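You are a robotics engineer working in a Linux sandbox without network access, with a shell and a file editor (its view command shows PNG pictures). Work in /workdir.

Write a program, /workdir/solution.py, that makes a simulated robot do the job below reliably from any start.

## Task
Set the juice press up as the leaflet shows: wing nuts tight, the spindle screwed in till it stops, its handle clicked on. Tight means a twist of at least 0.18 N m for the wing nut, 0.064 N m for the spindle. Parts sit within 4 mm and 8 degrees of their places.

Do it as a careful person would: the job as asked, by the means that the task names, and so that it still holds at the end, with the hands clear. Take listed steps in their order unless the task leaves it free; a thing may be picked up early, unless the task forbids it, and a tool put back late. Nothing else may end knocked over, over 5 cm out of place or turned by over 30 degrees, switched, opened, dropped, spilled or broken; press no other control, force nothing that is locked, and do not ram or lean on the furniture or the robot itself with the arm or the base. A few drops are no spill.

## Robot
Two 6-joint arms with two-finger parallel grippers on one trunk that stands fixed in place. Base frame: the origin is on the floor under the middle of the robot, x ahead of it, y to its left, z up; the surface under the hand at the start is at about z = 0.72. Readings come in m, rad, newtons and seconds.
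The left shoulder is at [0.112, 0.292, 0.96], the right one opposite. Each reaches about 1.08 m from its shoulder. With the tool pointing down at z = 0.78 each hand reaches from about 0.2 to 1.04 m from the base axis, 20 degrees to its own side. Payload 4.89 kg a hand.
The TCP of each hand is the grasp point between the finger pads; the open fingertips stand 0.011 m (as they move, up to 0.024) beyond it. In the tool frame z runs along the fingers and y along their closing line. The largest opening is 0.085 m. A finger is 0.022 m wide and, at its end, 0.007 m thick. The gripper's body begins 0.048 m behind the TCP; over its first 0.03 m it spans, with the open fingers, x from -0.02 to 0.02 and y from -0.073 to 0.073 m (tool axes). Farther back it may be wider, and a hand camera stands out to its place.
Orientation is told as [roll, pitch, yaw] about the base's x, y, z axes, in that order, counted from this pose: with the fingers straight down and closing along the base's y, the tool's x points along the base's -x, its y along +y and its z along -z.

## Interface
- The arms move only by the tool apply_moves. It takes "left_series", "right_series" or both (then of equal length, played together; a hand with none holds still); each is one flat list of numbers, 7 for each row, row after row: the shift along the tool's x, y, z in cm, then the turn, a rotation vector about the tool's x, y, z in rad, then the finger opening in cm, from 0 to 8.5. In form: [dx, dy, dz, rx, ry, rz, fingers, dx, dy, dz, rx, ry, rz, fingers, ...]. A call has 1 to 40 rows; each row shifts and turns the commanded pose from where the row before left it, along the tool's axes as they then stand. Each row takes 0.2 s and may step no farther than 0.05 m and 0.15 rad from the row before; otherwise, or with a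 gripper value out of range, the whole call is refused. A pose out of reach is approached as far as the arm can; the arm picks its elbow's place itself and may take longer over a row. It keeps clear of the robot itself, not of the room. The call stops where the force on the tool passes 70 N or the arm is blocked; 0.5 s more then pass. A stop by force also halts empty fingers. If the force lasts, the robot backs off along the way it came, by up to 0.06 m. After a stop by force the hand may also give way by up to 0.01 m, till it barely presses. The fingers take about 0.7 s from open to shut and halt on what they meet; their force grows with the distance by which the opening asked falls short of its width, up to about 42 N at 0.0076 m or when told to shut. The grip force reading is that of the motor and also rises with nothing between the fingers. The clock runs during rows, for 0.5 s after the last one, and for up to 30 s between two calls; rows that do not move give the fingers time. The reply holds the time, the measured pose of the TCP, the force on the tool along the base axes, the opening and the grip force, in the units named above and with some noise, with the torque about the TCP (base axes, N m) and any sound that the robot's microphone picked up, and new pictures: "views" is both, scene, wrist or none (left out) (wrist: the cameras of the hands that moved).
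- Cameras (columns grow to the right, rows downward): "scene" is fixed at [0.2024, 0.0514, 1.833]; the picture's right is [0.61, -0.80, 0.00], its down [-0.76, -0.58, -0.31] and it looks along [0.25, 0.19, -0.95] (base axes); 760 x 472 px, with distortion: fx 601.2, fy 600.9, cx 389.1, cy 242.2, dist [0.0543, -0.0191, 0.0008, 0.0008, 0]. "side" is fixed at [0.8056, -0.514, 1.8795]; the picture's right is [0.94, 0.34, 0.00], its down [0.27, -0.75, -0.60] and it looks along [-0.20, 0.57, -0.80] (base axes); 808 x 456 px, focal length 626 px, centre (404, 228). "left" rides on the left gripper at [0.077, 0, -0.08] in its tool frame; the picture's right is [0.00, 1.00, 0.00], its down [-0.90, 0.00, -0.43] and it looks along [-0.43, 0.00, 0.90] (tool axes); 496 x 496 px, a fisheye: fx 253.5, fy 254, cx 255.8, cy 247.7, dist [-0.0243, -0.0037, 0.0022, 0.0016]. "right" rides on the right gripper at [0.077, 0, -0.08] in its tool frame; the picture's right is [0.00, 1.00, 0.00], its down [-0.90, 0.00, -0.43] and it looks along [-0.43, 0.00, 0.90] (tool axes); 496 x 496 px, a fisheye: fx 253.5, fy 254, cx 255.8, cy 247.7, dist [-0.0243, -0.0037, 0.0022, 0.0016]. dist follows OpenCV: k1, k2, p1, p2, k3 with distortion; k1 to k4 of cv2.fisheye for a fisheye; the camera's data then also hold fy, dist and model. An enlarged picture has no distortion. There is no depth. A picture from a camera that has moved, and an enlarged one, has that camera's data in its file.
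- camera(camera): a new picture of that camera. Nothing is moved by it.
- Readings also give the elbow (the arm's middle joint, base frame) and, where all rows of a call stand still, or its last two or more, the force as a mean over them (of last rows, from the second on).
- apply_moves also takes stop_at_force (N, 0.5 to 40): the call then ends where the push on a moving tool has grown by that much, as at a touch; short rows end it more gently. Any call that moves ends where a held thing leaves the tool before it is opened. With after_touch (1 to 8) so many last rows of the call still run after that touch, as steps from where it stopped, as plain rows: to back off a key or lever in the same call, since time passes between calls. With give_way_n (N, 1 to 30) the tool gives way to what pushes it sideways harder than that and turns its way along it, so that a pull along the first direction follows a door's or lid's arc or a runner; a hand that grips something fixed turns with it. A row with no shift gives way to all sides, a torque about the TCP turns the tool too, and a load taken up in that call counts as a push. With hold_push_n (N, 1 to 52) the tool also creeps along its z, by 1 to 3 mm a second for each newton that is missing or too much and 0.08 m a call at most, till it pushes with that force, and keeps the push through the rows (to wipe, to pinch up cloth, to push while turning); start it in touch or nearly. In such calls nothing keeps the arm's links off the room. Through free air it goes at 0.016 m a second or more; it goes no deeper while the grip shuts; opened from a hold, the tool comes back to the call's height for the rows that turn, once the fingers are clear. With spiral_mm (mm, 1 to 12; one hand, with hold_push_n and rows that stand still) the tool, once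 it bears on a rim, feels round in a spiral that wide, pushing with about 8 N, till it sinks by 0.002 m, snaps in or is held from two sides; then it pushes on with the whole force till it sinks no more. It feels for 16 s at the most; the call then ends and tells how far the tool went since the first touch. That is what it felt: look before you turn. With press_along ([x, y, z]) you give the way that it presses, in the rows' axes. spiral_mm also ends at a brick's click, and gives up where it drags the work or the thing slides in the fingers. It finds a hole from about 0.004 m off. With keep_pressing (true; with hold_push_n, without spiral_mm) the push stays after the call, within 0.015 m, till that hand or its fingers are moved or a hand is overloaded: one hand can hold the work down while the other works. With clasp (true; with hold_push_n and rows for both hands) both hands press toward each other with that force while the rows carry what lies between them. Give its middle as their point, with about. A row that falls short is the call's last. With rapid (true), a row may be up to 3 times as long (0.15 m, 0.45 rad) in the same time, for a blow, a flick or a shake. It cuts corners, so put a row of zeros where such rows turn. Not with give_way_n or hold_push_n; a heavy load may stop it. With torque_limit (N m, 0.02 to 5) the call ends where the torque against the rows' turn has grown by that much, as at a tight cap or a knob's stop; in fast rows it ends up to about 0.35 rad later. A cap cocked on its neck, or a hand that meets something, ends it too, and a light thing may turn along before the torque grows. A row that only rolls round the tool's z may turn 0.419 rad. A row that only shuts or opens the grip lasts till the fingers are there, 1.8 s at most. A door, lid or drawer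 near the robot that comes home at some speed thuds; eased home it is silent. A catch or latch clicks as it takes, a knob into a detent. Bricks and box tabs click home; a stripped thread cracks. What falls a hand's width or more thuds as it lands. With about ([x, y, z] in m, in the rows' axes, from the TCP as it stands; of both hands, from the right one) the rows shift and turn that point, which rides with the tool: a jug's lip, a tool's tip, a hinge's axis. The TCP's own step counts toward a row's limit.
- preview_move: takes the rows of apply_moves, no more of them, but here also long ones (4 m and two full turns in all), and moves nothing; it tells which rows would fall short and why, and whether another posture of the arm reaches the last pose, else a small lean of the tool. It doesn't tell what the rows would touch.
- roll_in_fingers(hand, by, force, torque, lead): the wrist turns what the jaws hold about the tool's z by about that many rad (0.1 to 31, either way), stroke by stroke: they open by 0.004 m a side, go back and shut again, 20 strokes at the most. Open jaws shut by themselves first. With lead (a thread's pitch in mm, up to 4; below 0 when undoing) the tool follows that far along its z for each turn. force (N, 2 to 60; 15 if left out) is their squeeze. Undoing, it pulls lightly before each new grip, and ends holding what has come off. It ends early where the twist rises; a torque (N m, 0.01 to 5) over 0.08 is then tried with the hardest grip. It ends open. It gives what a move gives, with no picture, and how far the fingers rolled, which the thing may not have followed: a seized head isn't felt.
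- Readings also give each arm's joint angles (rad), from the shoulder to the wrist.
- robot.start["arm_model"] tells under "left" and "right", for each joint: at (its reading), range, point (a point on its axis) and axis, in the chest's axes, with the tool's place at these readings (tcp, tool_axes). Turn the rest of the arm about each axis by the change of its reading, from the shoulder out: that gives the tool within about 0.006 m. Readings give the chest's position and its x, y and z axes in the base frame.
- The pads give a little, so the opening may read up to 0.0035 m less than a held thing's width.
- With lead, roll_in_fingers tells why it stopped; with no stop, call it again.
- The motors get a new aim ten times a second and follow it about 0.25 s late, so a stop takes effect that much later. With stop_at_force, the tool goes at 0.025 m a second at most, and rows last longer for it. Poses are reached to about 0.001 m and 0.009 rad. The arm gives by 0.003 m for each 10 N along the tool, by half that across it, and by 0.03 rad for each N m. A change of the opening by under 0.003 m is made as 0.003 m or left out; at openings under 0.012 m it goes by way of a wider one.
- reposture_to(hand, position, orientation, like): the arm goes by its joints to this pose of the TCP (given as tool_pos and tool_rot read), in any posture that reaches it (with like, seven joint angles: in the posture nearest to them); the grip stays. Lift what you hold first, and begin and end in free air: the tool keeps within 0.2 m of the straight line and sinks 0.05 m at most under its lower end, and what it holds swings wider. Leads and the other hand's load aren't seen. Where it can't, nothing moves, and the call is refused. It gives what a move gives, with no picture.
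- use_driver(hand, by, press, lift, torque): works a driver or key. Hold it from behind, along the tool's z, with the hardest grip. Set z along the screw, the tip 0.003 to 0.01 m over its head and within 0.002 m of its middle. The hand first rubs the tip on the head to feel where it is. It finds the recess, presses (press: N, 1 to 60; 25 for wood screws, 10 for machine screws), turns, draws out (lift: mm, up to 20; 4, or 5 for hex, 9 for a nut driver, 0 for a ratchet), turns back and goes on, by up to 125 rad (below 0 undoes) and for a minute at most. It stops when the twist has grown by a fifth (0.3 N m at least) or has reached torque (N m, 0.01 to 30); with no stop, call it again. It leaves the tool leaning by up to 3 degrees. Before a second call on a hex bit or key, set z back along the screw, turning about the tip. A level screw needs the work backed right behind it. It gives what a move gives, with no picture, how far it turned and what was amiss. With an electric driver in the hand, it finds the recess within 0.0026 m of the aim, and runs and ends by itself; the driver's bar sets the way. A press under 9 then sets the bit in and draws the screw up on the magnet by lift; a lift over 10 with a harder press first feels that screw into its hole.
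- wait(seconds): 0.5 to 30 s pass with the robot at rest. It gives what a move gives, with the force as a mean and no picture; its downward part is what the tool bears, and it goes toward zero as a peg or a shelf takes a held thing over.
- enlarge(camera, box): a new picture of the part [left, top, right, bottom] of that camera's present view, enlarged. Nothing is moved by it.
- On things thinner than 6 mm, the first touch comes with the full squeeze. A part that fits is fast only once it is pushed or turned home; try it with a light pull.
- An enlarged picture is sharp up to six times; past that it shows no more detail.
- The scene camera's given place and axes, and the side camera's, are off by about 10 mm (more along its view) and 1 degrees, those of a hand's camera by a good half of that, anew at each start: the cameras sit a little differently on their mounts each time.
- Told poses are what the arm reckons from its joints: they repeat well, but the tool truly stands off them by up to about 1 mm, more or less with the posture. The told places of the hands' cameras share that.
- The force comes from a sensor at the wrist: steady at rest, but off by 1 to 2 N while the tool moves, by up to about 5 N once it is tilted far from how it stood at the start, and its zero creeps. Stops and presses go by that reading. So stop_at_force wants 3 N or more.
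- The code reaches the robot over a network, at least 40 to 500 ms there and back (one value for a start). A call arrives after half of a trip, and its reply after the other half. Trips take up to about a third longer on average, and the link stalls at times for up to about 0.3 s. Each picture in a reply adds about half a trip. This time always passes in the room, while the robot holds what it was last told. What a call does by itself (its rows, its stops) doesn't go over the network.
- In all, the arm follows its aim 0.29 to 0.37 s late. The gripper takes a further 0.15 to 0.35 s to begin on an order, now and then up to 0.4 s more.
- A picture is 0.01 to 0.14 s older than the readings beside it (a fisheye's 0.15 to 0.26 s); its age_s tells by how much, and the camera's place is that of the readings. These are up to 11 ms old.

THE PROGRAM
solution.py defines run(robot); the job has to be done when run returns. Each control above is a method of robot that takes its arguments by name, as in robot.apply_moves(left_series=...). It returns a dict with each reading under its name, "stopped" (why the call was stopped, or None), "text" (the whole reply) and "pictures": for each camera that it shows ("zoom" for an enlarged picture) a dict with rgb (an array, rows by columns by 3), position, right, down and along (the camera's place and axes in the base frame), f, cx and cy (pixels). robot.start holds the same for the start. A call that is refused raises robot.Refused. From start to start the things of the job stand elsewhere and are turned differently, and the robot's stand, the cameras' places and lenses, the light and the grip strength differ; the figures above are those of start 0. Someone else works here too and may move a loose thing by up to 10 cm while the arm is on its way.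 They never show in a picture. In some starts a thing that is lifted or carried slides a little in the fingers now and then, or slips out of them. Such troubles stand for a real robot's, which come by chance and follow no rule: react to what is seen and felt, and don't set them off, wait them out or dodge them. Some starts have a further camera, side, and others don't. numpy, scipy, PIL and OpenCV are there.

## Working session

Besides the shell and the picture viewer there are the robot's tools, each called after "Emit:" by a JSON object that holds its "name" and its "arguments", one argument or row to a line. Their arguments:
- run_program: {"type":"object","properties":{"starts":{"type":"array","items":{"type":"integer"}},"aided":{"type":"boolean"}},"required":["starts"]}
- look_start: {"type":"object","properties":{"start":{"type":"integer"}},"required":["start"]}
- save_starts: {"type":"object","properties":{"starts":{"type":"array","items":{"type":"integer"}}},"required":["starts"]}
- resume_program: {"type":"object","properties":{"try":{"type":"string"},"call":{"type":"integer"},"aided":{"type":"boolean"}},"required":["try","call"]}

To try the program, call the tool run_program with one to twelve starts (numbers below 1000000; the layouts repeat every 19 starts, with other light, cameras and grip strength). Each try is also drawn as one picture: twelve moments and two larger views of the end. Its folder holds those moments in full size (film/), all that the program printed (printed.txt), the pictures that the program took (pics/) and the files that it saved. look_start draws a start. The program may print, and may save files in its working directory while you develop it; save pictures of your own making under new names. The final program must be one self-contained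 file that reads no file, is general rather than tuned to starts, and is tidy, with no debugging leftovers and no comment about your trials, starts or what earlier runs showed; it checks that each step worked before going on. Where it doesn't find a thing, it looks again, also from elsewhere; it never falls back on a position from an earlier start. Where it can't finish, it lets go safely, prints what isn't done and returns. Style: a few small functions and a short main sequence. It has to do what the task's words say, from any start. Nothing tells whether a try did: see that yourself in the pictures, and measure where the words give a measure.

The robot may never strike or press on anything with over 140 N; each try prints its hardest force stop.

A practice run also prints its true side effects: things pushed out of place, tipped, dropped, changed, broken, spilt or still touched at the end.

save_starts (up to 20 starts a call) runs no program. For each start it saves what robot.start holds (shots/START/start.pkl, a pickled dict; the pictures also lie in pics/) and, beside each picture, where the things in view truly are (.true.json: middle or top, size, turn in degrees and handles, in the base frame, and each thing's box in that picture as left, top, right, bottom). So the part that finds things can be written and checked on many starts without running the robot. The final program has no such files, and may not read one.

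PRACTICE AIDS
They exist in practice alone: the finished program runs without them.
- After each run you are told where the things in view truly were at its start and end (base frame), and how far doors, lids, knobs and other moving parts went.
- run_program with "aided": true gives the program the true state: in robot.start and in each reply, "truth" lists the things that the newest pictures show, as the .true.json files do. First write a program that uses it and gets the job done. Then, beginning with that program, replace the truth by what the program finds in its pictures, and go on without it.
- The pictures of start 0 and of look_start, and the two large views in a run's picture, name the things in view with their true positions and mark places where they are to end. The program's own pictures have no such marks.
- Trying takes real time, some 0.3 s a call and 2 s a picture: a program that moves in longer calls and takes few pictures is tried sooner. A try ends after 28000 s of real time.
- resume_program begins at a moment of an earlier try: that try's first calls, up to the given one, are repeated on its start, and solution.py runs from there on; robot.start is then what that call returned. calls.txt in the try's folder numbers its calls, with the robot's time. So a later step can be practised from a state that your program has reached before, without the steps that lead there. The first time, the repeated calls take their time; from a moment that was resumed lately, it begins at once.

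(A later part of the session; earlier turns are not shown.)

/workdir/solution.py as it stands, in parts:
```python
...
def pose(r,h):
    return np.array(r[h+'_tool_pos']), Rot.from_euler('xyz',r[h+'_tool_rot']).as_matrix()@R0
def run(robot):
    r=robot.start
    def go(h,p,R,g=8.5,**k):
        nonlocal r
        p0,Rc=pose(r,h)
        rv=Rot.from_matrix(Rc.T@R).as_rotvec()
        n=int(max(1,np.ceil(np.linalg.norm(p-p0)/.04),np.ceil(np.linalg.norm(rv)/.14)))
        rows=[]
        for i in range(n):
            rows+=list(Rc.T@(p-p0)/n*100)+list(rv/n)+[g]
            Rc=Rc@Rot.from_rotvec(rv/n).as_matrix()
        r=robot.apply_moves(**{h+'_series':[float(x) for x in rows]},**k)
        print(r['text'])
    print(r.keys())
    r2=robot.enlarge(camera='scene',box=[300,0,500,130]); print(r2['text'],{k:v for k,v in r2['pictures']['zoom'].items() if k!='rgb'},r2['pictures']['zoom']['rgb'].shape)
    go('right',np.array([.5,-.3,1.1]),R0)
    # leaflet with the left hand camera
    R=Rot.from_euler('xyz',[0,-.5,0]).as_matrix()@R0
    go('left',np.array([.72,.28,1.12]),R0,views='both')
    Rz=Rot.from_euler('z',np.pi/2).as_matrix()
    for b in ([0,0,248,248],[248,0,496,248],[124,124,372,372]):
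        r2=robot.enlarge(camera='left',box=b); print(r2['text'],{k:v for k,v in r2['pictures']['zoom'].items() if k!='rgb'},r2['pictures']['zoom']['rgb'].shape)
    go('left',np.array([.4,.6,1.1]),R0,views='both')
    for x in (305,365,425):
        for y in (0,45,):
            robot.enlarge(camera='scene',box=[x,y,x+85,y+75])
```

View /workdir/pics/m.png

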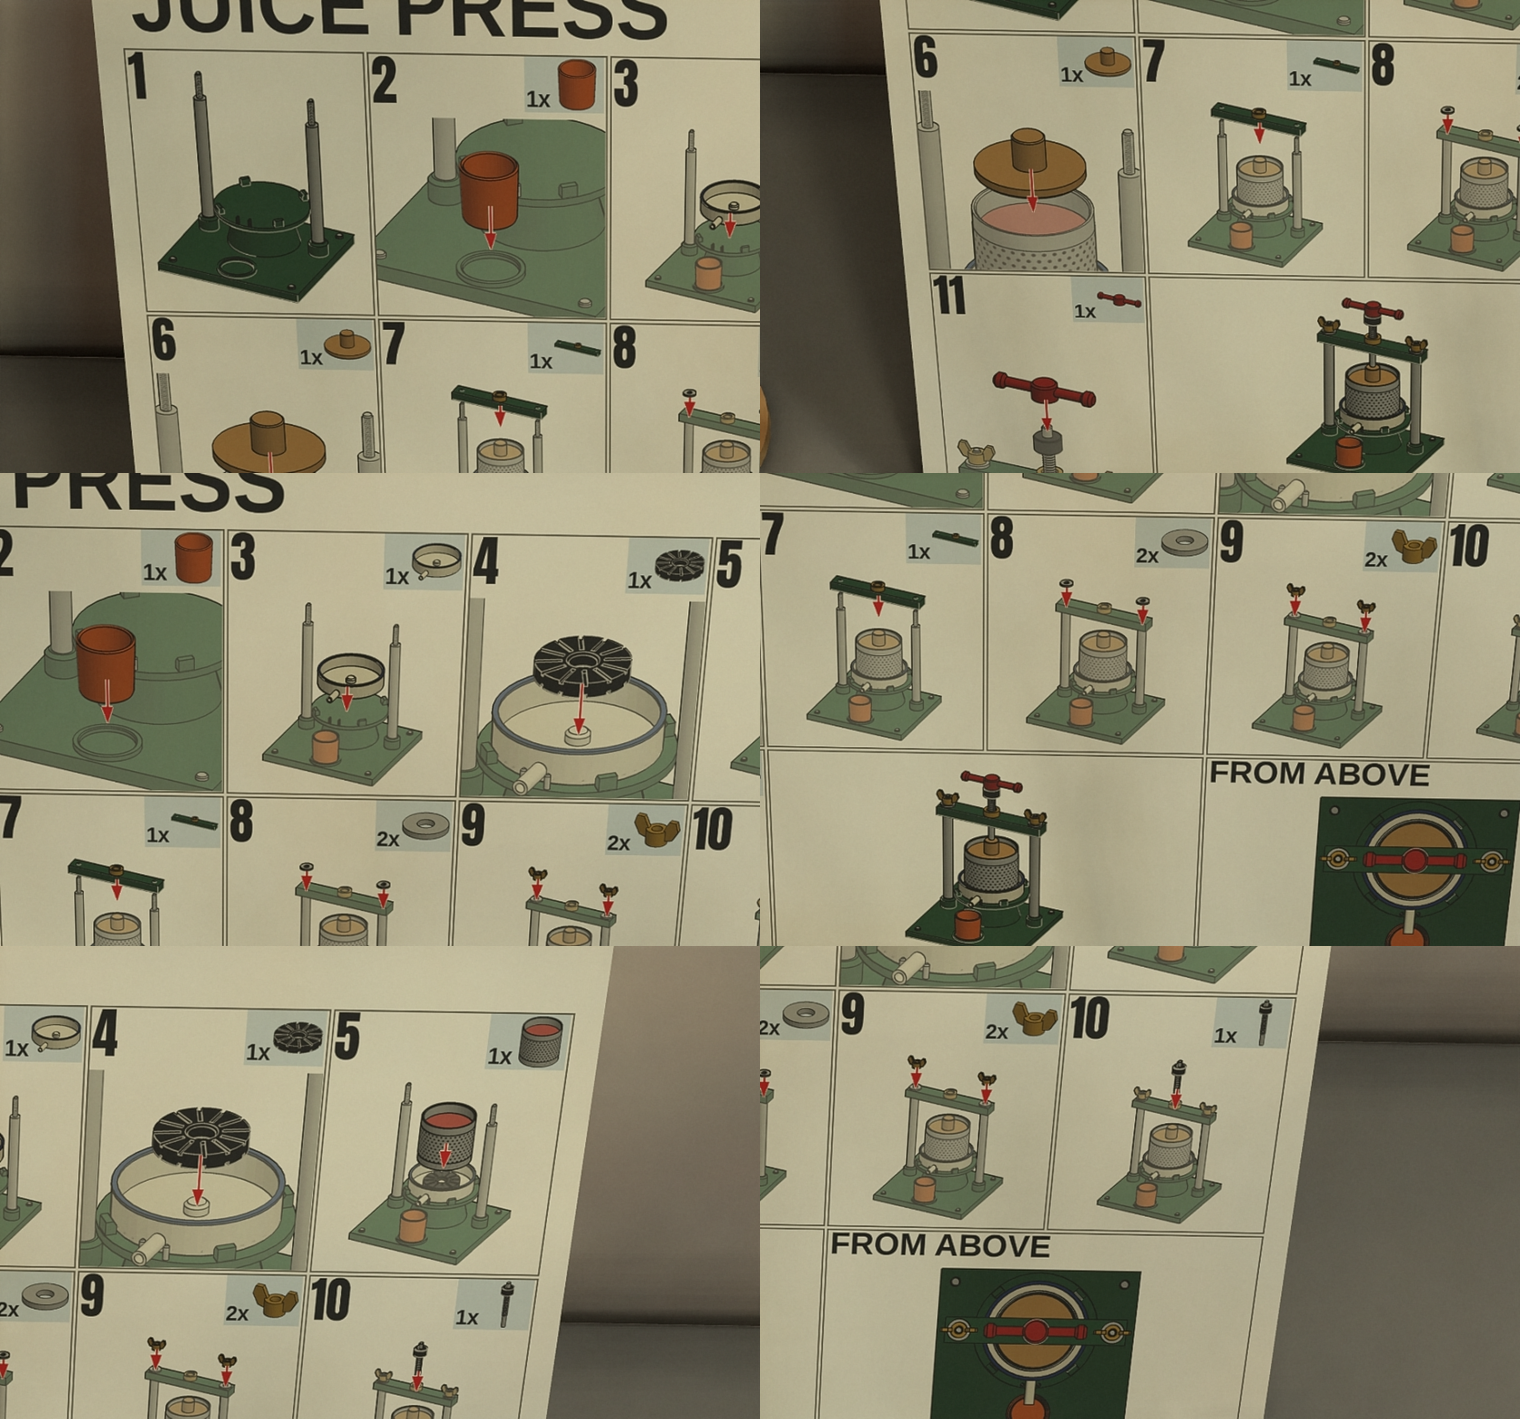

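```bash
cd /workdir; mkdir -p dev
cat > dev/base.py <<'EOF'
import numpy as np, cv2, pickle
from scipy.spatial.transform import Rotation as Rot
DOWN=np.diag([-1.,1,-1])
def rot(axis,a):
    return Rot.from_rotvec(np.eye(3)['xyz'.index(axis)]*a).as_matrix()
def project(pic,P):
    Q=(np.atleast_2d(P)-pic['position'])@np.array([pic['right'],pic['down'],pic['along']]).T
    fy=pic.get('fy',pic['f'])
    if pic.get('model')=='fisheye':
        r=np.hypot(Q[:,0],Q[:,1])+1e-12; t=np.arctan2(r,Q[:,2]); k=pic['dist']
        s=t*(1+k[0]*t**2+k[1]*t**4+k[2]*t**6+k[3]*t**8)/r
        x,y=Q[:,0]*s,Q[:,1]*s
    else:
        x,y=Q[:,0]/Q[:,2],Q[:,1]/Q[:,2]
        if 'dist' in pic:
            k=pic['dist']; r2=x*x+y*y; s=1+k[0]*r2+k[1]*r2**2+k[4]*r2**3
            x,y=x*s+2*k[2]*x*y+k[3]*(r2+2*x*x),y*s+k[2]*(r2+2*y*y)+2*k[3]*x*y
    return np.c_[x*pic['f']+pic['cx'],y*fy+pic['cy']]
class Bot:
    def __init__(s,robot):
        s.robot=robot; s.r=robot.start; s.pics=dict(robot.start['pictures']); s.log=[]
    def pose(s,h):
        return np.array(s.r[h+'_tool_pos']), Rot.from_euler('xyz',s.r[h+'_tool_rot']).as_matrix()@DOWN
    def go(s,h,p,R,g=8.5,step=.04,**k):
        p0,Rc=s.pose(h); p=np.array(p)
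        rv=Rot.from_matrix(Rc.T@R).as_rotvec()
        n=int(max(1,np.ceil(np.linalg.norm(p-p0)/step),np.ceil(np.linalg.norm(rv)/.14)))
        rows=[]
        for i in range(n):
            rows+=list(Rc.T@(p-p0)/n*100)+list(rv/n)+[g]
            Rc=Rc@Rot.from_rotvec(rv/n).as_matrix()
        s.r=s.robot.apply_moves(**{h+'_series':[float(x) for x in rows]},**k)
        if s.r['stopped']: print('STOP',s.r['stopped'])
        return s.r
    def snap(s,cam,tag=''):
        r=s.robot.camera(camera=cam); p=r['pictures'][cam]; s.pics[cam]=p
        s.log.append((tag,cam,p,{k:v for k,v in r.items() if k!='pictures'})); return p
    def zoom(s,cam,P,rad,tag=''):
        pic=dict(s.pics[cam])
        if cam in('left','right'):
            p,R=s.pose(cam)
            pic.update(position=p+R@[.077,0,-.08],right=R@[0,1,0],down=R@[-.9025,0,-.4307],along=R@[-.4307,0,.9025])
        u=project(pic,P)[0]; d=np.linalg.norm(np.array(P)-pic['position']); w=pic['f']*rad/d
        H,W=pic['rgb'].shape[:2]
        box=[int(max(0,u[0]-w)),int(max(0,u[1]-w)),int(min(W,u[0]+w)),int(min(H,u[1]+w))]
        r=s.robot.enlarge(camera=cam,box=box); p=r['pictures']['zoom']
        s.log.append((tag,cam,p,dict(s.r,pictures=None,box=box,text2=r['text']))); return p
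    def wait(s,t=.5):
        s.r=s.robot.wait(seconds=t); return s.r
    def save(s): pickle.dump(s.log,open('log.pkl','wb'))
def view_pose(P,dist,yaw,lean=0.):
    """tool pose whose camera looks at P from dist; lean 0 = camera looks straight down"""
    R=rot('z',yaw)@rot('y',.4453-lean)@DOWN
    c=np.array(P)-dist*(R@[-.4307,0,.9025])
    return c-R@[.077,0,-.08],R
EOF
cat > dev/exp1.py <<'EOF'
def run(robot):
    b=Bot(robot)
    b.go('right',[.45,-.45,1.1],DOWN)
    # frame
    C=np.array([.58,.27,.78])
    for yaw,lean in ((0,0.),(0,.9),(-1.57,.45),(1.57,.45),(3.0,0.2)):
        p,R=view_pose(C,.36,yaw,lean)
        if yaw==3.0: b.go('left',[.55,.27,1.1],rot('z',2.2)@DOWN)
        if yaw==1.57: b.go('left',[.55,.27,1.1],DOWN)
        b.go('left',p,R); b.wait(1); b.snap('left','frame'); b.zoom('left',C,.15,'frame')
    b.go('left',[.55,.27,1.1],rot('z',1.5)@DOWN)
    b.go('left',[.45,.27,1.1],DOWN)
    for name,P,rad,d in (('beaker',[.422,.456,.741],.035,.22),('basket',[.324,.316,.757],.065,.24),('disc',[.379,.183,.725],.04,.22),('washer',[.445,.05,.738],.055,.22),('spindle',[.535,-.043,.784],.07,.26),('nut',[.563,-.079,.736],.035,.3),('beam',[.69,.022,.751],.105,.28),('nut',[.68,.162,.728],.035,.35),('handle',[.678,.264,.729],.06,.38),('pan',[.624,.44,.732],.08,.36)):
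        for lean in (0,.75):
            if lean and name in('nut','handle','pan','beam'): continue
            p,R=view_pose(P,d,0,lean)
            if p[2]<.88: p[2]=.88
            if name in('spindle','nut','beam','handle','pan'): p[2]=max(p[2],1.0)
            b.go('left',p,R); b.wait(.5); b.zoom('left',P,rad,name)
        b.save()
    b.go('left',[.3,.42,1.1],DOWN)
    for name,P,rad in (('frame',[.58,.27,.82],.14),('spindle',[.535,-.043,.784],.07),('pan',[.624,.44,.732],.07),('handle',[.678,.24,.729],.07),('beam',[.69,.022,.751],.1),('plate',[.552,.585,.736],.07)):
        for c in('scene','side'): b.zoom(c,P,rad,name)
    b.save()
EOF
cat dev/base.py dev/exp1.py > solution.py
```

```text
(no output)
```

Emit:
{"name": "run_program", "arguments": {
  "starts": [0],
  "aided": true
}}

```text
start 0: the program ran to its end; ended at 110 s after 83 calls; force stops 0; side effects: none; picture: runs/003_start0/film.png
truly, at the start (base frame, m): juice beaker middle [0.422, 0.456, 0.741], turned -54.0 degrees; juice pan middle [0.624, 0.44, 0.732], turned 19.0 degrees; drain disc middle [0.379, 0.183, 0.725], turned -52.0 degrees; press basket middle [0.324, 0.316, 0.757], turned 106.0 degrees; pressing plate middle [0.552, 0.585, 0.736], turned -8.0 degrees; cross beam middle [0.69, 0.022, 0.751], turned -90.0 degrees; washer middle [0.445, 0.082, 0.738], turned -90.0 degrees; washer middle [0.445, 0.017, 0.738], turned -90.0 degrees; wing nut middle [0.68, 0.162, 0.728], turned 125.0 degrees; wing nut middle [0.563, -0.079, 0.736], turned 1.0 degrees; spindle middle [0.535, -0.043, 0.784], turned -90.0 degrees; press handle middle [0.678, 0.264, 0.729], turned 69.0 degrees; mill seal middle [0.61, -0.14, 0.76], turned -13.0 degrees; cone sieve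 middle [0.52, -0.164, 0.76], turned 89.0 degrees; parts board middle [0.568, 0.022, 0.74], turned -90.0 degrees; brass collar middle [0.595, -0.195, 0.76], turned -124.0 degrees
truly, at the end (base frame, m): juice beaker middle [0.422, 0.456, 0.741], turned -54.0 degrees; juice pan middle [0.624, 0.44, 0.732], turned 19.0 degrees; drain disc middle [0.379, 0.183, 0.725], turned -52.0 degrees; press basket middle [0.324, 0.316, 0.757], turned 106.0 degrees; pressing plate middle [0.552, 0.585, 0.736], turned -8.0 degrees; cross beam middle [0.69, 0.022, 0.751], turned -90.0 degrees; washer middle [0.445, 0.082, 0.738], turned -90.0 degrees; washer middle [0.445, 0.017, 0.738], turned -90.0 degrees; wing nut middle [0.68, 0.162, 0.728], turned 125.0 degrees; wing nut middle [0.563, -0.079, 0.736], turned 1.0 degrees; spindle middle [0.535, -0.043, 0.784], turned -90.0 degrees; press handle middle [0.678, 0.264, 0.729], turned 69.0 degrees; peel spout middle [0.52, -0.265, 0.76], turned 88.0 degrees; auger middle [0.44, -0.214, 0.76], turned -96.0 degrees; peel cup middle [0.445, -0.655, 0.746], turned -90.0 degrees; crank middle [0.647, -0.269, 0.76], turned 0.0 degrees
```

```bash
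cd /workdir; ls runs/003_start0; grep -c . runs/003_start0/printed.txt; cat > dev/mont.py <<'EOF'
import sys,pickle,numpy as np,cv2
def mont(ims,out,cols=3,size=None):
    ims=[cv2.resize(i,(size,int(size*i.shape[0]/i.shape[1])),interpolation=cv2.INTER_AREA) if size else i for i in ims]
    h=max(i.shape[0] for i in ims); w=max(i.shape[1] for i in ims); rows=-(-len(ims)//cols)
    W=np.zeros((rows*h,cols*w,3),np.uint8)
    for k,i in enumerate(ims): W[k//cols*h:k//cols*h+i.shape[0],k%cols*w:k%cols*w+i.shape[1]]=i
    cv2.imwrite(out,W[...,::-1])
EOF
python3 -c "
import sys; sys.path.insert(0,'dev')
from mont import *
L=pickle.load(open('runs/003_start0/log.pkl','rb'))
for i,l in enumerate(L): print(i,l[0],l[1],l[2]['rgb'].shape,l[2]['f'],l[3].get('box'),l[3].get('text2'))
mont([L[i][2]['rgb'] for i in (1,3,5,7,9,2)],'pics/m.png')
mont([L[i][2]['rgb'] for i in range(10,25)],'pics/m2.png',4)
print(L[1][3]['truth'])
" | cut -c1-300
```

```text
calls.txt
film
film.png
log.pkl
pics
printed.txt
solution.py
0
0 frame left (496, 496, 3) 253.5 None None
1 frame left (496, 496, 3) 519.3 [149, 142, 360, 353] 2.05 times; it has an f, cx and cy of its own
2 frame left (496, 496, 3) 253.5 None None
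3 frame left (496, 496, 3) 519.3 [150, 142, 361, 353] 2.05 times; it has an f, cx and cy of its own
4 frame left (496, 496, 3) 253.5 None None
5 frame left (496, 496, 3) 515.6 [149, 141, 361, 353] 2.03 times; it has an f, cx and cy of its own
6 frame left (496, 496, 3) 253.5 None None
7 frame left (496, 496, 3) 516.5 [149, 142, 361, 353] 2.04 times; it has an f, cx and cy of its own
8 frame left (496, 496, 3) 253.5 None None
9 frame left (496, 496, 3) 516.5 [149, 142, 361, 353] 2.04 times; it has an f, cx and cy of its own
10 beaker left (496, 496, 3) 1694.2 [220, 211, 293, 284] 6.68 times; it has an f, cx and cy of its own
11 beaker left (496, 496, 3) 1676.1 [219, 188, 292, 261] 6.61 times; it has an f, cx and cy of its own
12 basket left (496, 496, 3) 868.1 [187, 178, 324, 315] 3.42 times; it has an f, cx and cy of its own
13 basket left (496, 496, 3) 846.3 [185, 180, 325, 320] 3.34 times; it has an f, cx and cy of its own
14 disc left (496, 496, 3) 1588.7 [217, 207, 294, 285] 6.27 times; it has an f, cx and cy of its own
15 disc left (496, 496, 3) 1531.9 [216, 176, 295, 255] 6.04 times; it has an f, cx and cy of its own
16 washer left (496, 496, 3) 1071.1 [198, 190, 311, 303] 4.23 times; it has an f, cx and cy of its own
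17 washer left (496, 496, 3) 1050.8 [200, 166, 313, 279] 4.15 times; it has an f, cx and cy of its own
18 spindle left (496, 496, 3) 1103.7 [201, 193, 311, 303] 4.35 times; it has an f, cx and cy of its own
19 spindle left (496, 496, 3) 1061.5 [199, 150, 309, 260] 4.19 times; it has an f, cx and cy of its own
20 nut left (496, 496, 3) 1850.3 [231, 223, 279, 271] 7.30 times; it has an f, cx and cy of its own
21 beam left (496, 496, 3) 778.6 [180, 172, 331, 323] 3.07 times; it has an f, cx and cy of its own
22 nut left (496, 496, 3) 1850.3 [232, 223, 278, 269] 7.30 times; it has an f, cx and cy of its own
23 handle left (496, 496, 3) 1541.9 [215, 208, 295, 288] 6.08 times; it has an f, cx and cy of its own
24 pan left (496, 496, 3) 1124.8 [201, 194, 309, 302] 4.44 times; it has an f, cx and cy of its own
25 frame scene (473, 760, 3) 1858.9 [343, 112, 495, 265] 3.09 times; it has an f, cx and cy of its own
26 frame side (456, 808, 3) 2180.5 [362, 159, 493, 290] 3.48 times; it has an f, cx and cy of its own
27 spindle scene (473, 760, 3) 3749.7 [508, 277, 584, 353] 6.24 times; it has an f, cx and cy of its own
28 spindle side (456, 808, 3) 3967.4 [317, 316, 389, 388] 6.33 times; it has an f, cx and cy of its own
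29 pan scene (473, 760, 3) 4191.9 [328, 109, 396, 177] 6.97 times; it has an f, cx and cy of its own
30 pan side (456, 808, 3) 4925.0 [438, 169, 496, 227] 7.86 times; it has an f, cx and cy of its own
31 handle scene (473, 760, 3) 4060.0 [423, 144, 492, 214] 6.75 times; it has an f, cx and cy of its own
32 handle side (456, 808, 3) 4534.1 [433, 240, 497, 303] 7.24 times; it has an f, cx and cy of its own
33 beam scene (473, 760, 3) 2820.6 [507, 183, 608, 284] 4.69 times; it has an f, cx and cy of its own
34 beam side (456, 808, 3) 2856.5 [390, 305, 490, 405] 4.56 times; it has an f, cx and cy of its own
35 plate scene (473, 760, 3) 4253.4 [251, 95, 318, 162] 7.07 times; it has an f, cx and cy of its own
36 plate side (456, 808, 3) 5193.6 [428, 121, 483, 176] 8.29 times; it has an f, cx and cy of its own
[{'name': 'juice beaker', 'centre': [0.422, 0.456, 0.741], 'size': [0.044, 0.043, 0.042], 'yaw': -54.0, 'tilt': 0, 'foot_top_z': [0.72, 0.762]}, {'name': 'juice pan', 'centre': [0.624, 0.44, 0.732], 'size': [0.107, 0.134, 0.024], 'yaw': 19.0, 'tilt': 0, 'foot_top_z': [0.72, 0.744]}, {'name': 'drain 
```

View /workdir/pics/m.png

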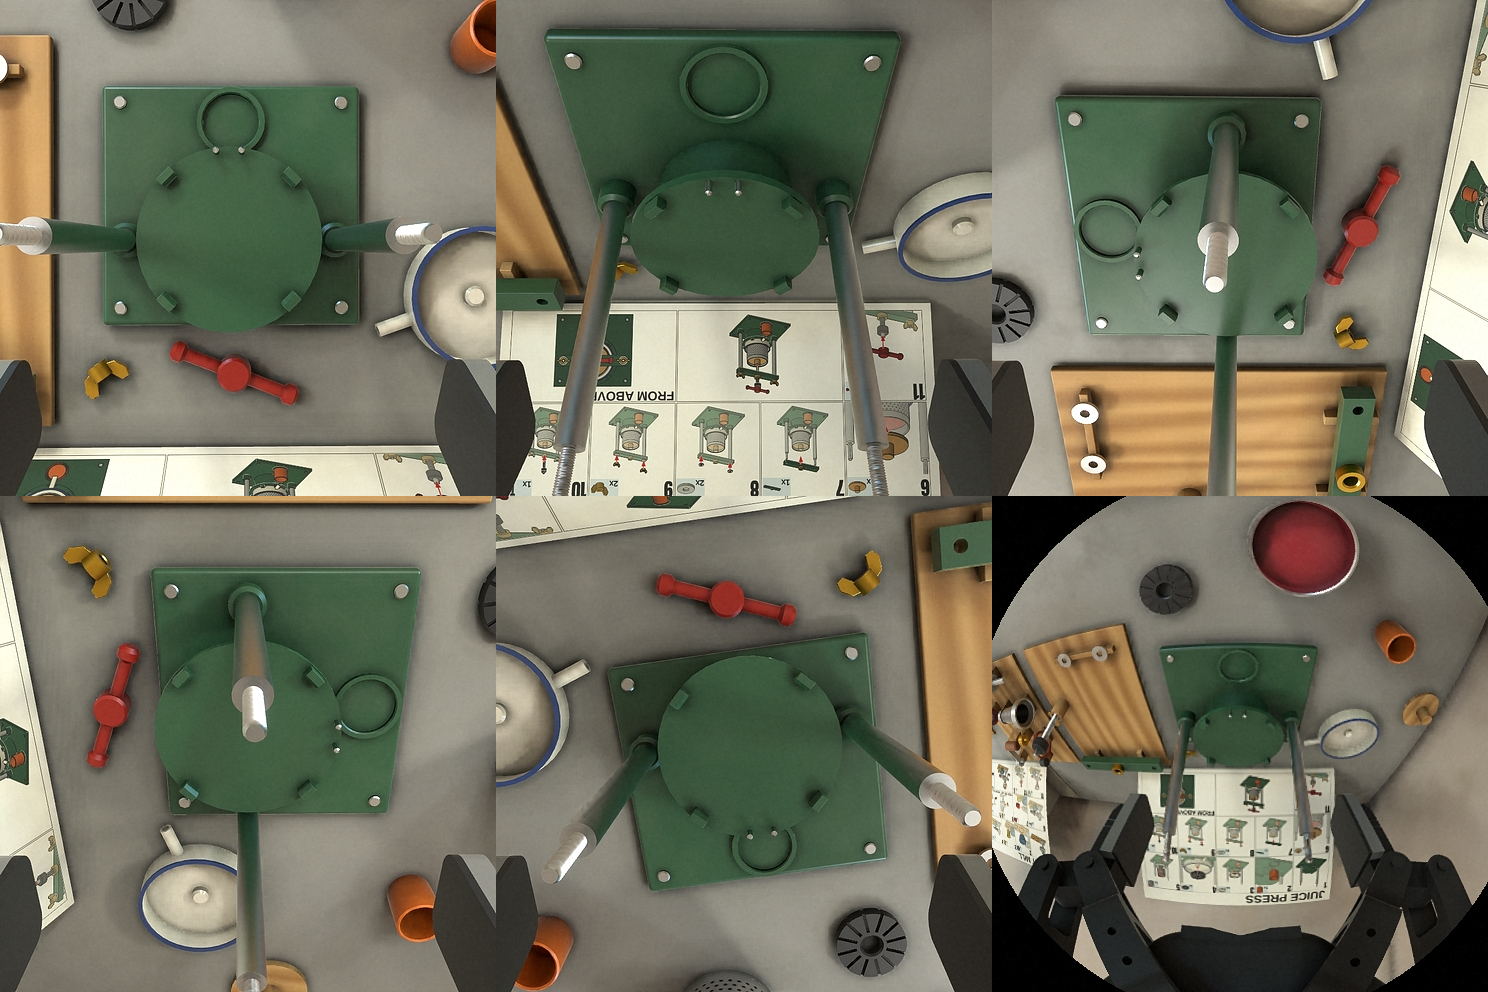

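View /workdir/pics/m2.png

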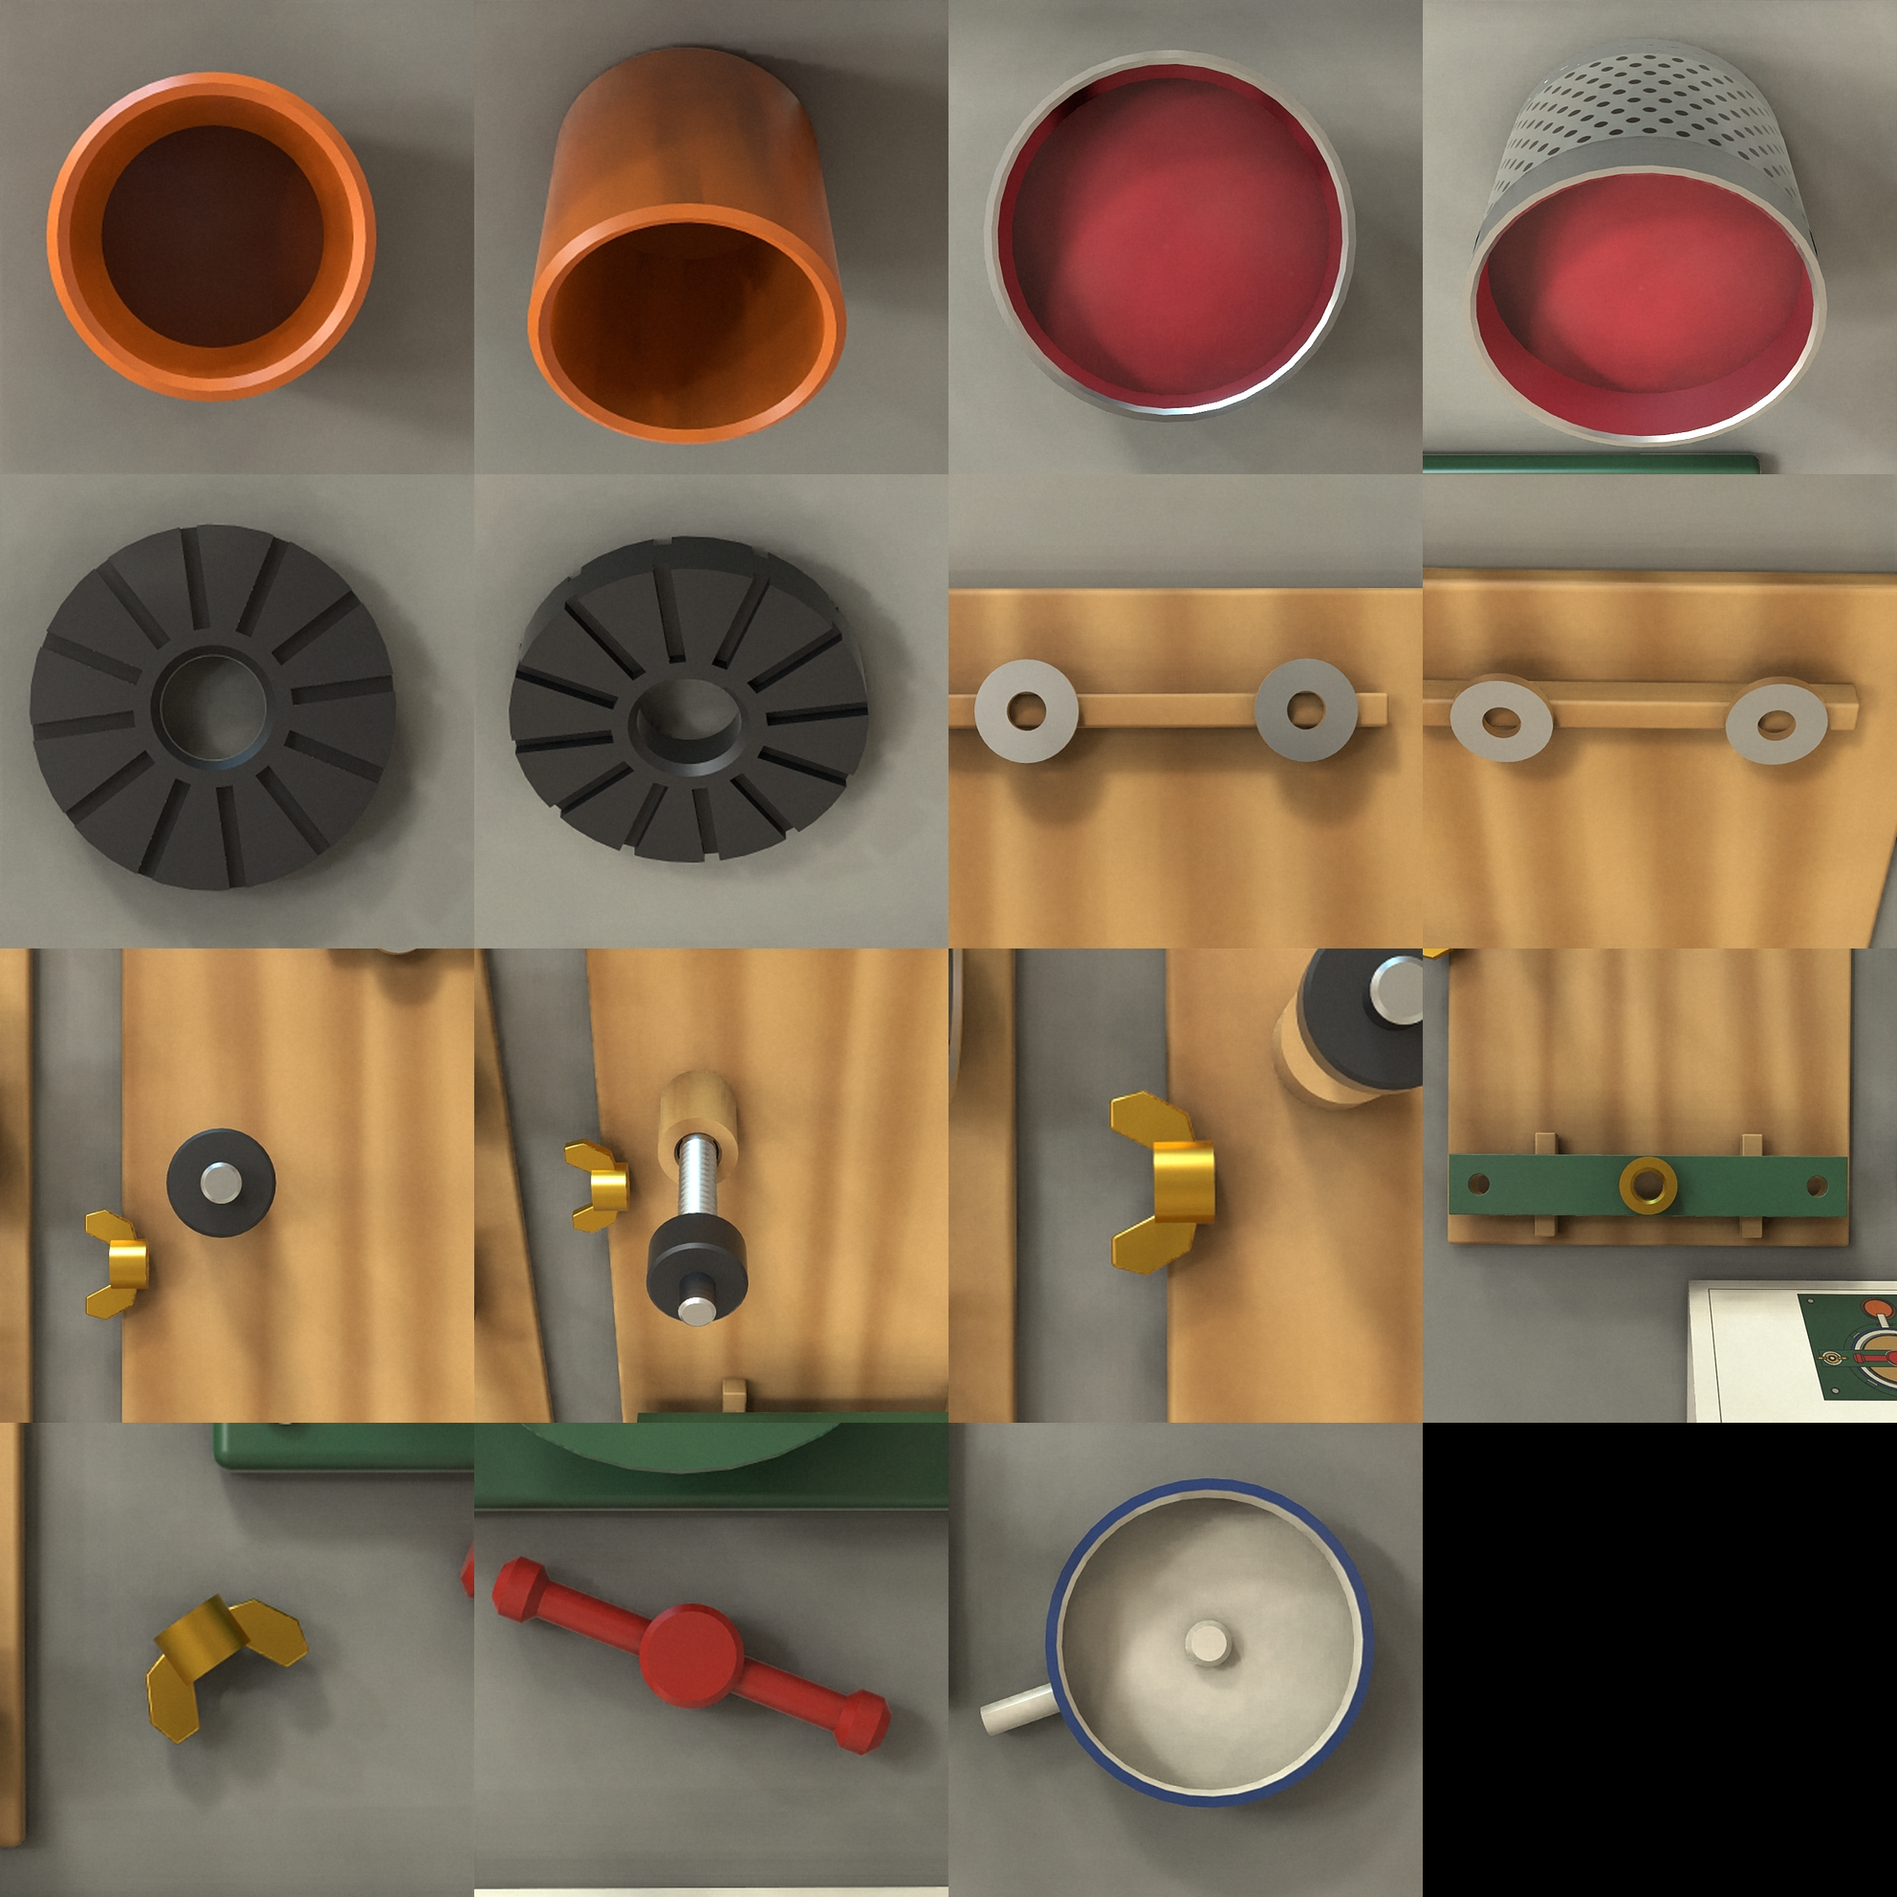

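```bash
cd /workdir; python3 -c "
import sys; sys.path.insert(0,'dev')
from mont import *
L=pickle.load(open('runs/003_start0/log.pkl','rb'))
mont([L[i][2]['rgb'][:,150:650] for i in (26,28,30,32,34,36)],'pics/m.png')
"
cat > dev/ba0.py <<'EOF'
import sys; sys.path.insert(0,'dev')
from base import *
from scipy.optimize import least_squares
import itertools
L=pickle.load(open('runs/003_start0/log.pkl','rb'))
def rays(pic,uv):
    x=(uv-[pic['cx'],pic['cy']])/[pic['f'],pic.get('fy',pic['f'])]
    if pic.get('model')=='fisheye':
        rd=np.hypot(*x.T); t=rd.copy(); k=pic['dist']
        for _ in range(8): t=rd/(1+k[0]*t**2+k[1]*t**4+k[2]*t**6+k[3]*t**8)
        return np.c_[x*(np.sin(t)/rd)[:,None],np.cos(t)]
    d=np.c_[x,np.ones(len(x))]; return d/np.linalg.norm(d,axis=1)[:,None]
def axes(p):
    U,_,V=np.linalg.svd(np.array([p['right'],p['down'],p['along']]).T); return U@V
def calib(idx):
    pics=[L[i][2] for i in idx]
    sift=cv2.SIFT_create(contrastThreshold=.02); F=[]
    for p in pics:
        g=cv2.cvtColor(p['rgb'],cv2.COLOR_RGB2GRAY)
        k,d=sift.detectAndCompute(g,None); F.append((rays(p,np.array([a.pt for a in k])-.25+OFF),d))
    M=[]
    for i,j in itertools.combinations(range(len(pics)),2):
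        if np.linalg.norm(pics[i]['position']-pics[j]['position'])<.02: continue
        m=cv2.BFMatcher().knnMatch(F[i][1],F[j][1],k=2)
        M+=[(i,j,*F[i][0][a.queryIdx],*F[j][0][a.trainIdx]) for a,b in m if a.distance<.7*b.distance]
    M=np.array(M); I,J=M[:,0].astype(int),M[:,1].astype(int)
    C=np.array([p['position'] for p in pics]); A=np.array([axes(p) for p in pics])
    def res(x):
        c=C+A@x[:3]; a=A@Rot.from_rotvec(x[3:]).as_matrix()
        u=np.einsum('nij,nj->ni',a[I],M[:,2:5]); v=np.einsum('nij,nj->ni',a[J],M[:,5:8]); b=c[J]-c[I]
        b/=np.linalg.norm(b,axis=1)[:,None]
        return np.einsum('ni,ni->n',np.cross(u,v),b)/np.sqrt(np.sum(np.cross(b,u)**2+np.cross(b,v)**2,1))
    x=np.zeros(6)
    for s in (.02,.005,.002,.001): x=least_squares(res,x,loss='cauchy',f_scale=s).x
    r=res(x); print(len(M),(abs(r)<.003).sum(),np.median(abs(r)),(x*1000).round(2))
    return x
for OFF in (0,.5):
    calib([0,2,4,6,8]); calib([1,3,5,7,9]); calib(range(10)); calib(range(25))
EOF
python3 dev/ba0.py
```

```text
1105 605 0.002047353133670564 [ 1.07 -0.37 96.46 -7.33 14.46 -3.24]
258 150 0.0015622761687667255 [-0.93 -0.47 71.62 -6.31 19.27 -8.83]
1988 930 0.003916553619784496 [  0.98  -0.31 107.28  -7.06  14.08  -1.81]
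4865 988 0.0841447700350297 [   5.5    -2.27 -448.34   -7.46   12.15   -2.08]
1105 604 0.002017239506875307 [ 0.99 -0.57 99.56 -5.89 12.44 -2.22]
258 150 0.0016671695351782743 [-1.13 -0.55 81.5  -5.8  19.08 -9.07]
1988 942 0.003911924406515919 [  0.93  -0.5  105.13  -5.91  12.37  -1.75]
4865 533 0.08207436889772153 [  -7.48   29.97 -452.5    24.36   24.43  -16.71]
```

View /workdir/pics/m.png

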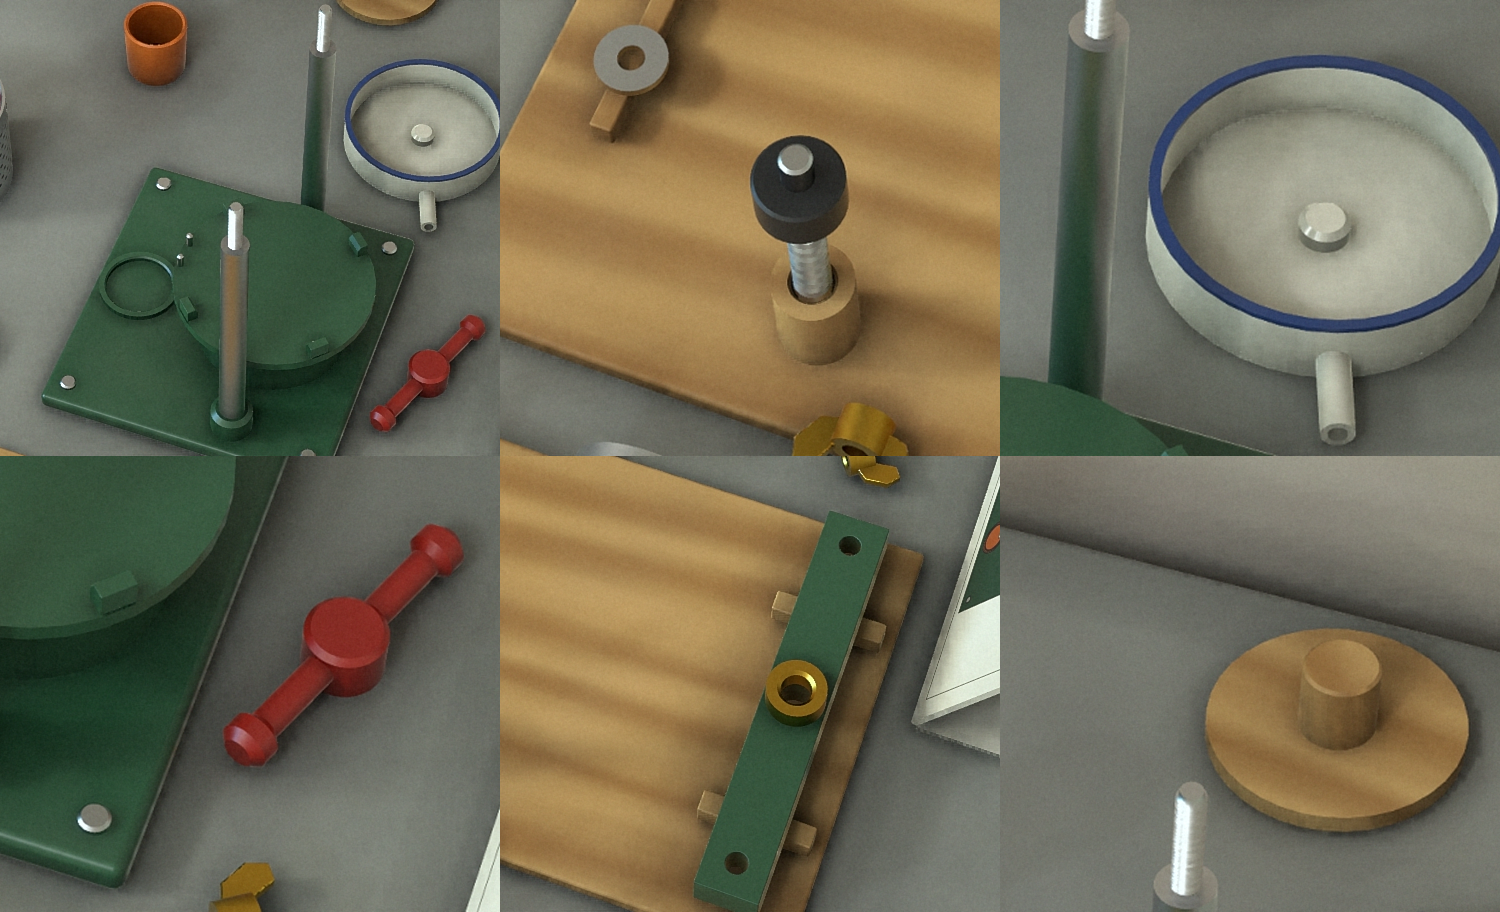

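```bash
cd /workdir; python3 - <<'EOF'
import re
s=open('dev/ba0.py').read()
s=s.replace("return np.einsum('ni,ni->n',np.cross(u,v),b)/np.sqrt(np.sum(np.cross(b,u)**2+np.cross(b,v)**2,1))","return np.einsum('ni,ni->n',np.cross(u,v),b)/np.sqrt(np.sum(np.cross(b,u)**2+np.cross(b,v)**2,1))")
s=s.replace("    x=np.zeros(6)\n    for s in (.02,.005,.002,.001): x=least_squares(res,x,loss='cauchy',f_scale=s).x",
"""    x=np.array([0,0,0,-7,14,-3])/1000
    for s in (.01,.004,.002,.0015):
        ok=(abs(res(x))<s*2)&(np.linalg.norm(M[:,2:5]-M[:,5:8],axis=1)>.03)
        x=least_squares(lambda x:res(x)[ok],x,loss='cauchy',f_scale=s/2,bounds=(-.03,.03)).x
    print('inl',ok.sum(),np.median(abs(res(x)[ok])))""")
s=s.replace("calib([0,2,4,6,8]); calib([1,3,5,7,9]); calib(range(10)); calib(range(25))","calib(range(10)); calib(range(25))")
s=s.replace("pics=[L[i][2] for i in idx]","pics=[L[i][2] for i in idx]+[pickle.load(open('shots/0/start.pkl','rb'))['pictures']['left']]")
open('dev/ba0.py','w').write(s)
EOF
python3 dev/ba0.py
python3 -c "
import sys; sys.path.insert(0,'dev')
from mont import *
mont([pickle.load(open(f'shots/{s}/start.pkl','rb'))['pictures'][c]['rgb'] for s in (1,2,10,15) for c in ('left','right')],'pics/m.png',4)
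for s in range(19):
    st=pickle.load(open(f'shots/{s}/start.pkl','rb')); p=st['pictures']
    print(s,[ (c,p[c]['f'],p[c]['cx'],p[c]['cy'],p[c]['rgb'].shape[:2]) for c in ('left',)], (p['left']['position']-st['left_tool_pos']).round(4),p['left']['along'],p['scene']['position'], st['arm_model']['left']['point'][0],st['arm_model']['right']['point'][0])
"
```

```text
inl 1197 0.0008278062399008658
2529 1198 0.003913246651973121 [ 1.67 -0.81  6.68 -7.56 13.44 -0.35]
inl 1295 0.0008402509227909975
5476 1302 0.08847565427878666 [ 1.74 -0.79  6.73 -7.48 13.26  0.06]
inl 1205 0.0007074342381237094
2529 1207 0.003819418477686211 [ 1.74 -0.85  6.06 -5.96 11.41  0.03]
inl 1302 0.0007340502345020566
5476 1310 0.08863923592936146 [ 1.79 -0.76  5.99 -5.8  11.28  0.42]
0 [('left', 253.5, 255.8, 247.7, (496, 496))] [-0.0773  0.0003  0.0804] [ 0.4314  0.0017 -0.9022] [0.2024 0.0514 1.833 ] [0.06, 0.42, 0.0] [0.06, -0.42, 0.0]
1 [('left', 253.5, 255.8, 247.7, (496, 496))] [-0.0767  0.0003  0.0803] [ 4.296e-01  8.000e-04 -9.030e-01] [0.3153 0.3641 1.8666] [0.06, 0.42, 0.0] [0.06, -0.42, 0.0]
2 [('left', 253.5, 255.8, 247.7, (496, 496))] [-0.0772 -0.0002  0.08  ] [ 0.4304 -0.     -0.9027] [0.3942 0.3082 1.842 ] [0.06, 0.42, 0.0] [0.06, -0.42, 0.0]
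3 [('left', 253.5, 255.8, 247.7, (496, 496))] [-0.0772 -0.0004  0.0802] [ 4.314e-01  4.000e-04 -9.022e-01] [0.364  0.337  1.8929] [0.06, 0.42, 0.0] [0.06, -0.42, 0.0]
4 [('left', 253.5, 255.8, 247.7, (496, 496))] [-0.0771  0.0004  0.0802] [ 0.4292 -0.0018 -0.9032] [0.3958 0.2106 1.7632] [0.06, 0.42, 0.0] [0.06, -0.42, 0.0]
5 [('left', 253.5, 255.8, 247.7, (496, 496))] [-0.0774  0.0001  0.0802] [ 4.293e-01 -7.000e-04 -9.032e-01] [0.2486 0.1791 1.7959] [0.06, 0.42, 0.0] [0.06, -0.42, 0.0]
6 [('left', 253.5, 255.8, 247.7, (496, 496))] [-0.0767  0.0003  0.0797] [ 4.296e-01 -3.000e-04 -9.030e-01] [0.2495 0.2062 1.8235] [0.06, 0.42, 0.0] [0.06, -0.42, 0.0]
7 [('left', 253.5, 255.8, 247.7, (496, 496))] [-0.0772  0.0001  0.0804] [ 0.4308  0.0021 -0.9025] [0.3009 0.0535 1.8151] [0.06, 0.42, 0.0] [0.06, -0.42, 0.0]
8 [('left', 253.5, 255.8, 247.7, (496, 496))] [-0.0765  0.      0.0803] [ 4.295e-01  1.000e-04 -9.031e-01] [0.2919 0.4298 1.7907] [0.06, 0.42, 0.0] [0.06, -0.42, 0.0]
9 [('left', 253.5, 255.8, 247.7, (496, 496))] [-0.0773  0.0005  0.0802] [ 0.4292 -0.001  -0.9032] [0.2226 0.2695 1.783 ] [0.06, 0.42, 0.0] [0.06, -0.42, 0.0]
10 [('left', 253.5, 255.8, 247.7, (496, 496))] [-0.0764 -0.0002  0.0801] [ 4.310e-01 -3.000e-04 -9.023e-01] [ 0.539  -0.0907  1.7877] [0.06, 0.42, 0.0] [0.06, -0.42, 0.0]
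11 [('left', 253.5, 255.8, 247.7, (496, 496))] [-0.0767  0.0001  0.0801] [ 0.4306  0.0011 -0.9025] [0.2547 0.2027 1.872 ] [0.06, 0.42, 0.0] [0.06, -0.42, 0.0]
12 [('left', 253.5, 255.8, 247.7, (496, 496))] [-0.0773 -0.0002  0.08  ] [ 4.311e-01  5.000e-04 -9.023e-01] [0.171  0.2332 1.754 ] [0.06, 0.42, 0.0] [0.06, -0.42, 0.0]
13 [('left', 253.5, 255.8, 247.7, (496, 496))] [-0.0772 -0.0004  0.0803] [ 4.310e-01 -8.000e-04 -9.024e-01] [0.3846 0.2079 1.8457] [0.06, 0.42, 0.0] [0.06, -0.42, 0.0]
14 [('left', 253.5, 255.8, 247.7, (496, 496))] [-0.0769 -0.0004  0.0801] [ 0.4311  0.0022 -0.9023] [0.1613 0.2011 1.795 ] [0.06, 0.42, 0.0] [0.06, -0.42, 0.0]
15 [('left', 253.5, 255.8, 247.7, (496, 496))] [-0.0767  0.0003  0.0803] [ 0.4289  0.0012 -0.9033] [0.7283 0.1589 1.8422] [0.06, 0.42, 0.0] [0.06, -0.42, 0.0]
16 [('left', 253.5, 255.8, 247.7, (496, 496))] [-0.0774  0.      0.0802] [ 0.4321  0.0013 -0.9018] [0.3196 0.319  1.8173] [0.06, 0.42, 0.0] [0.06, -0.42, 0.0]
17 [('left', 253.5, 255.8, 247.7, (496, 496))] [-0.0769 -0.0003  0.08  ] [ 0.4346  0.001  -0.9006] [0.2692 0.1399 1.9118] [0.06, 0.42, 0.0] [0.06, -0.42, 0.0]
18 [('left', 253.5, 255.8, 247.7, (496, 496))] [-0.0769  0.0004  0.0806] [ 4.311e-01 -2.000e-04 -9.023e-01] [0.3002 0.2093 1.9118] [0.06, 0.42, 0.0] [0.06, -0.42, 0.0]
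```

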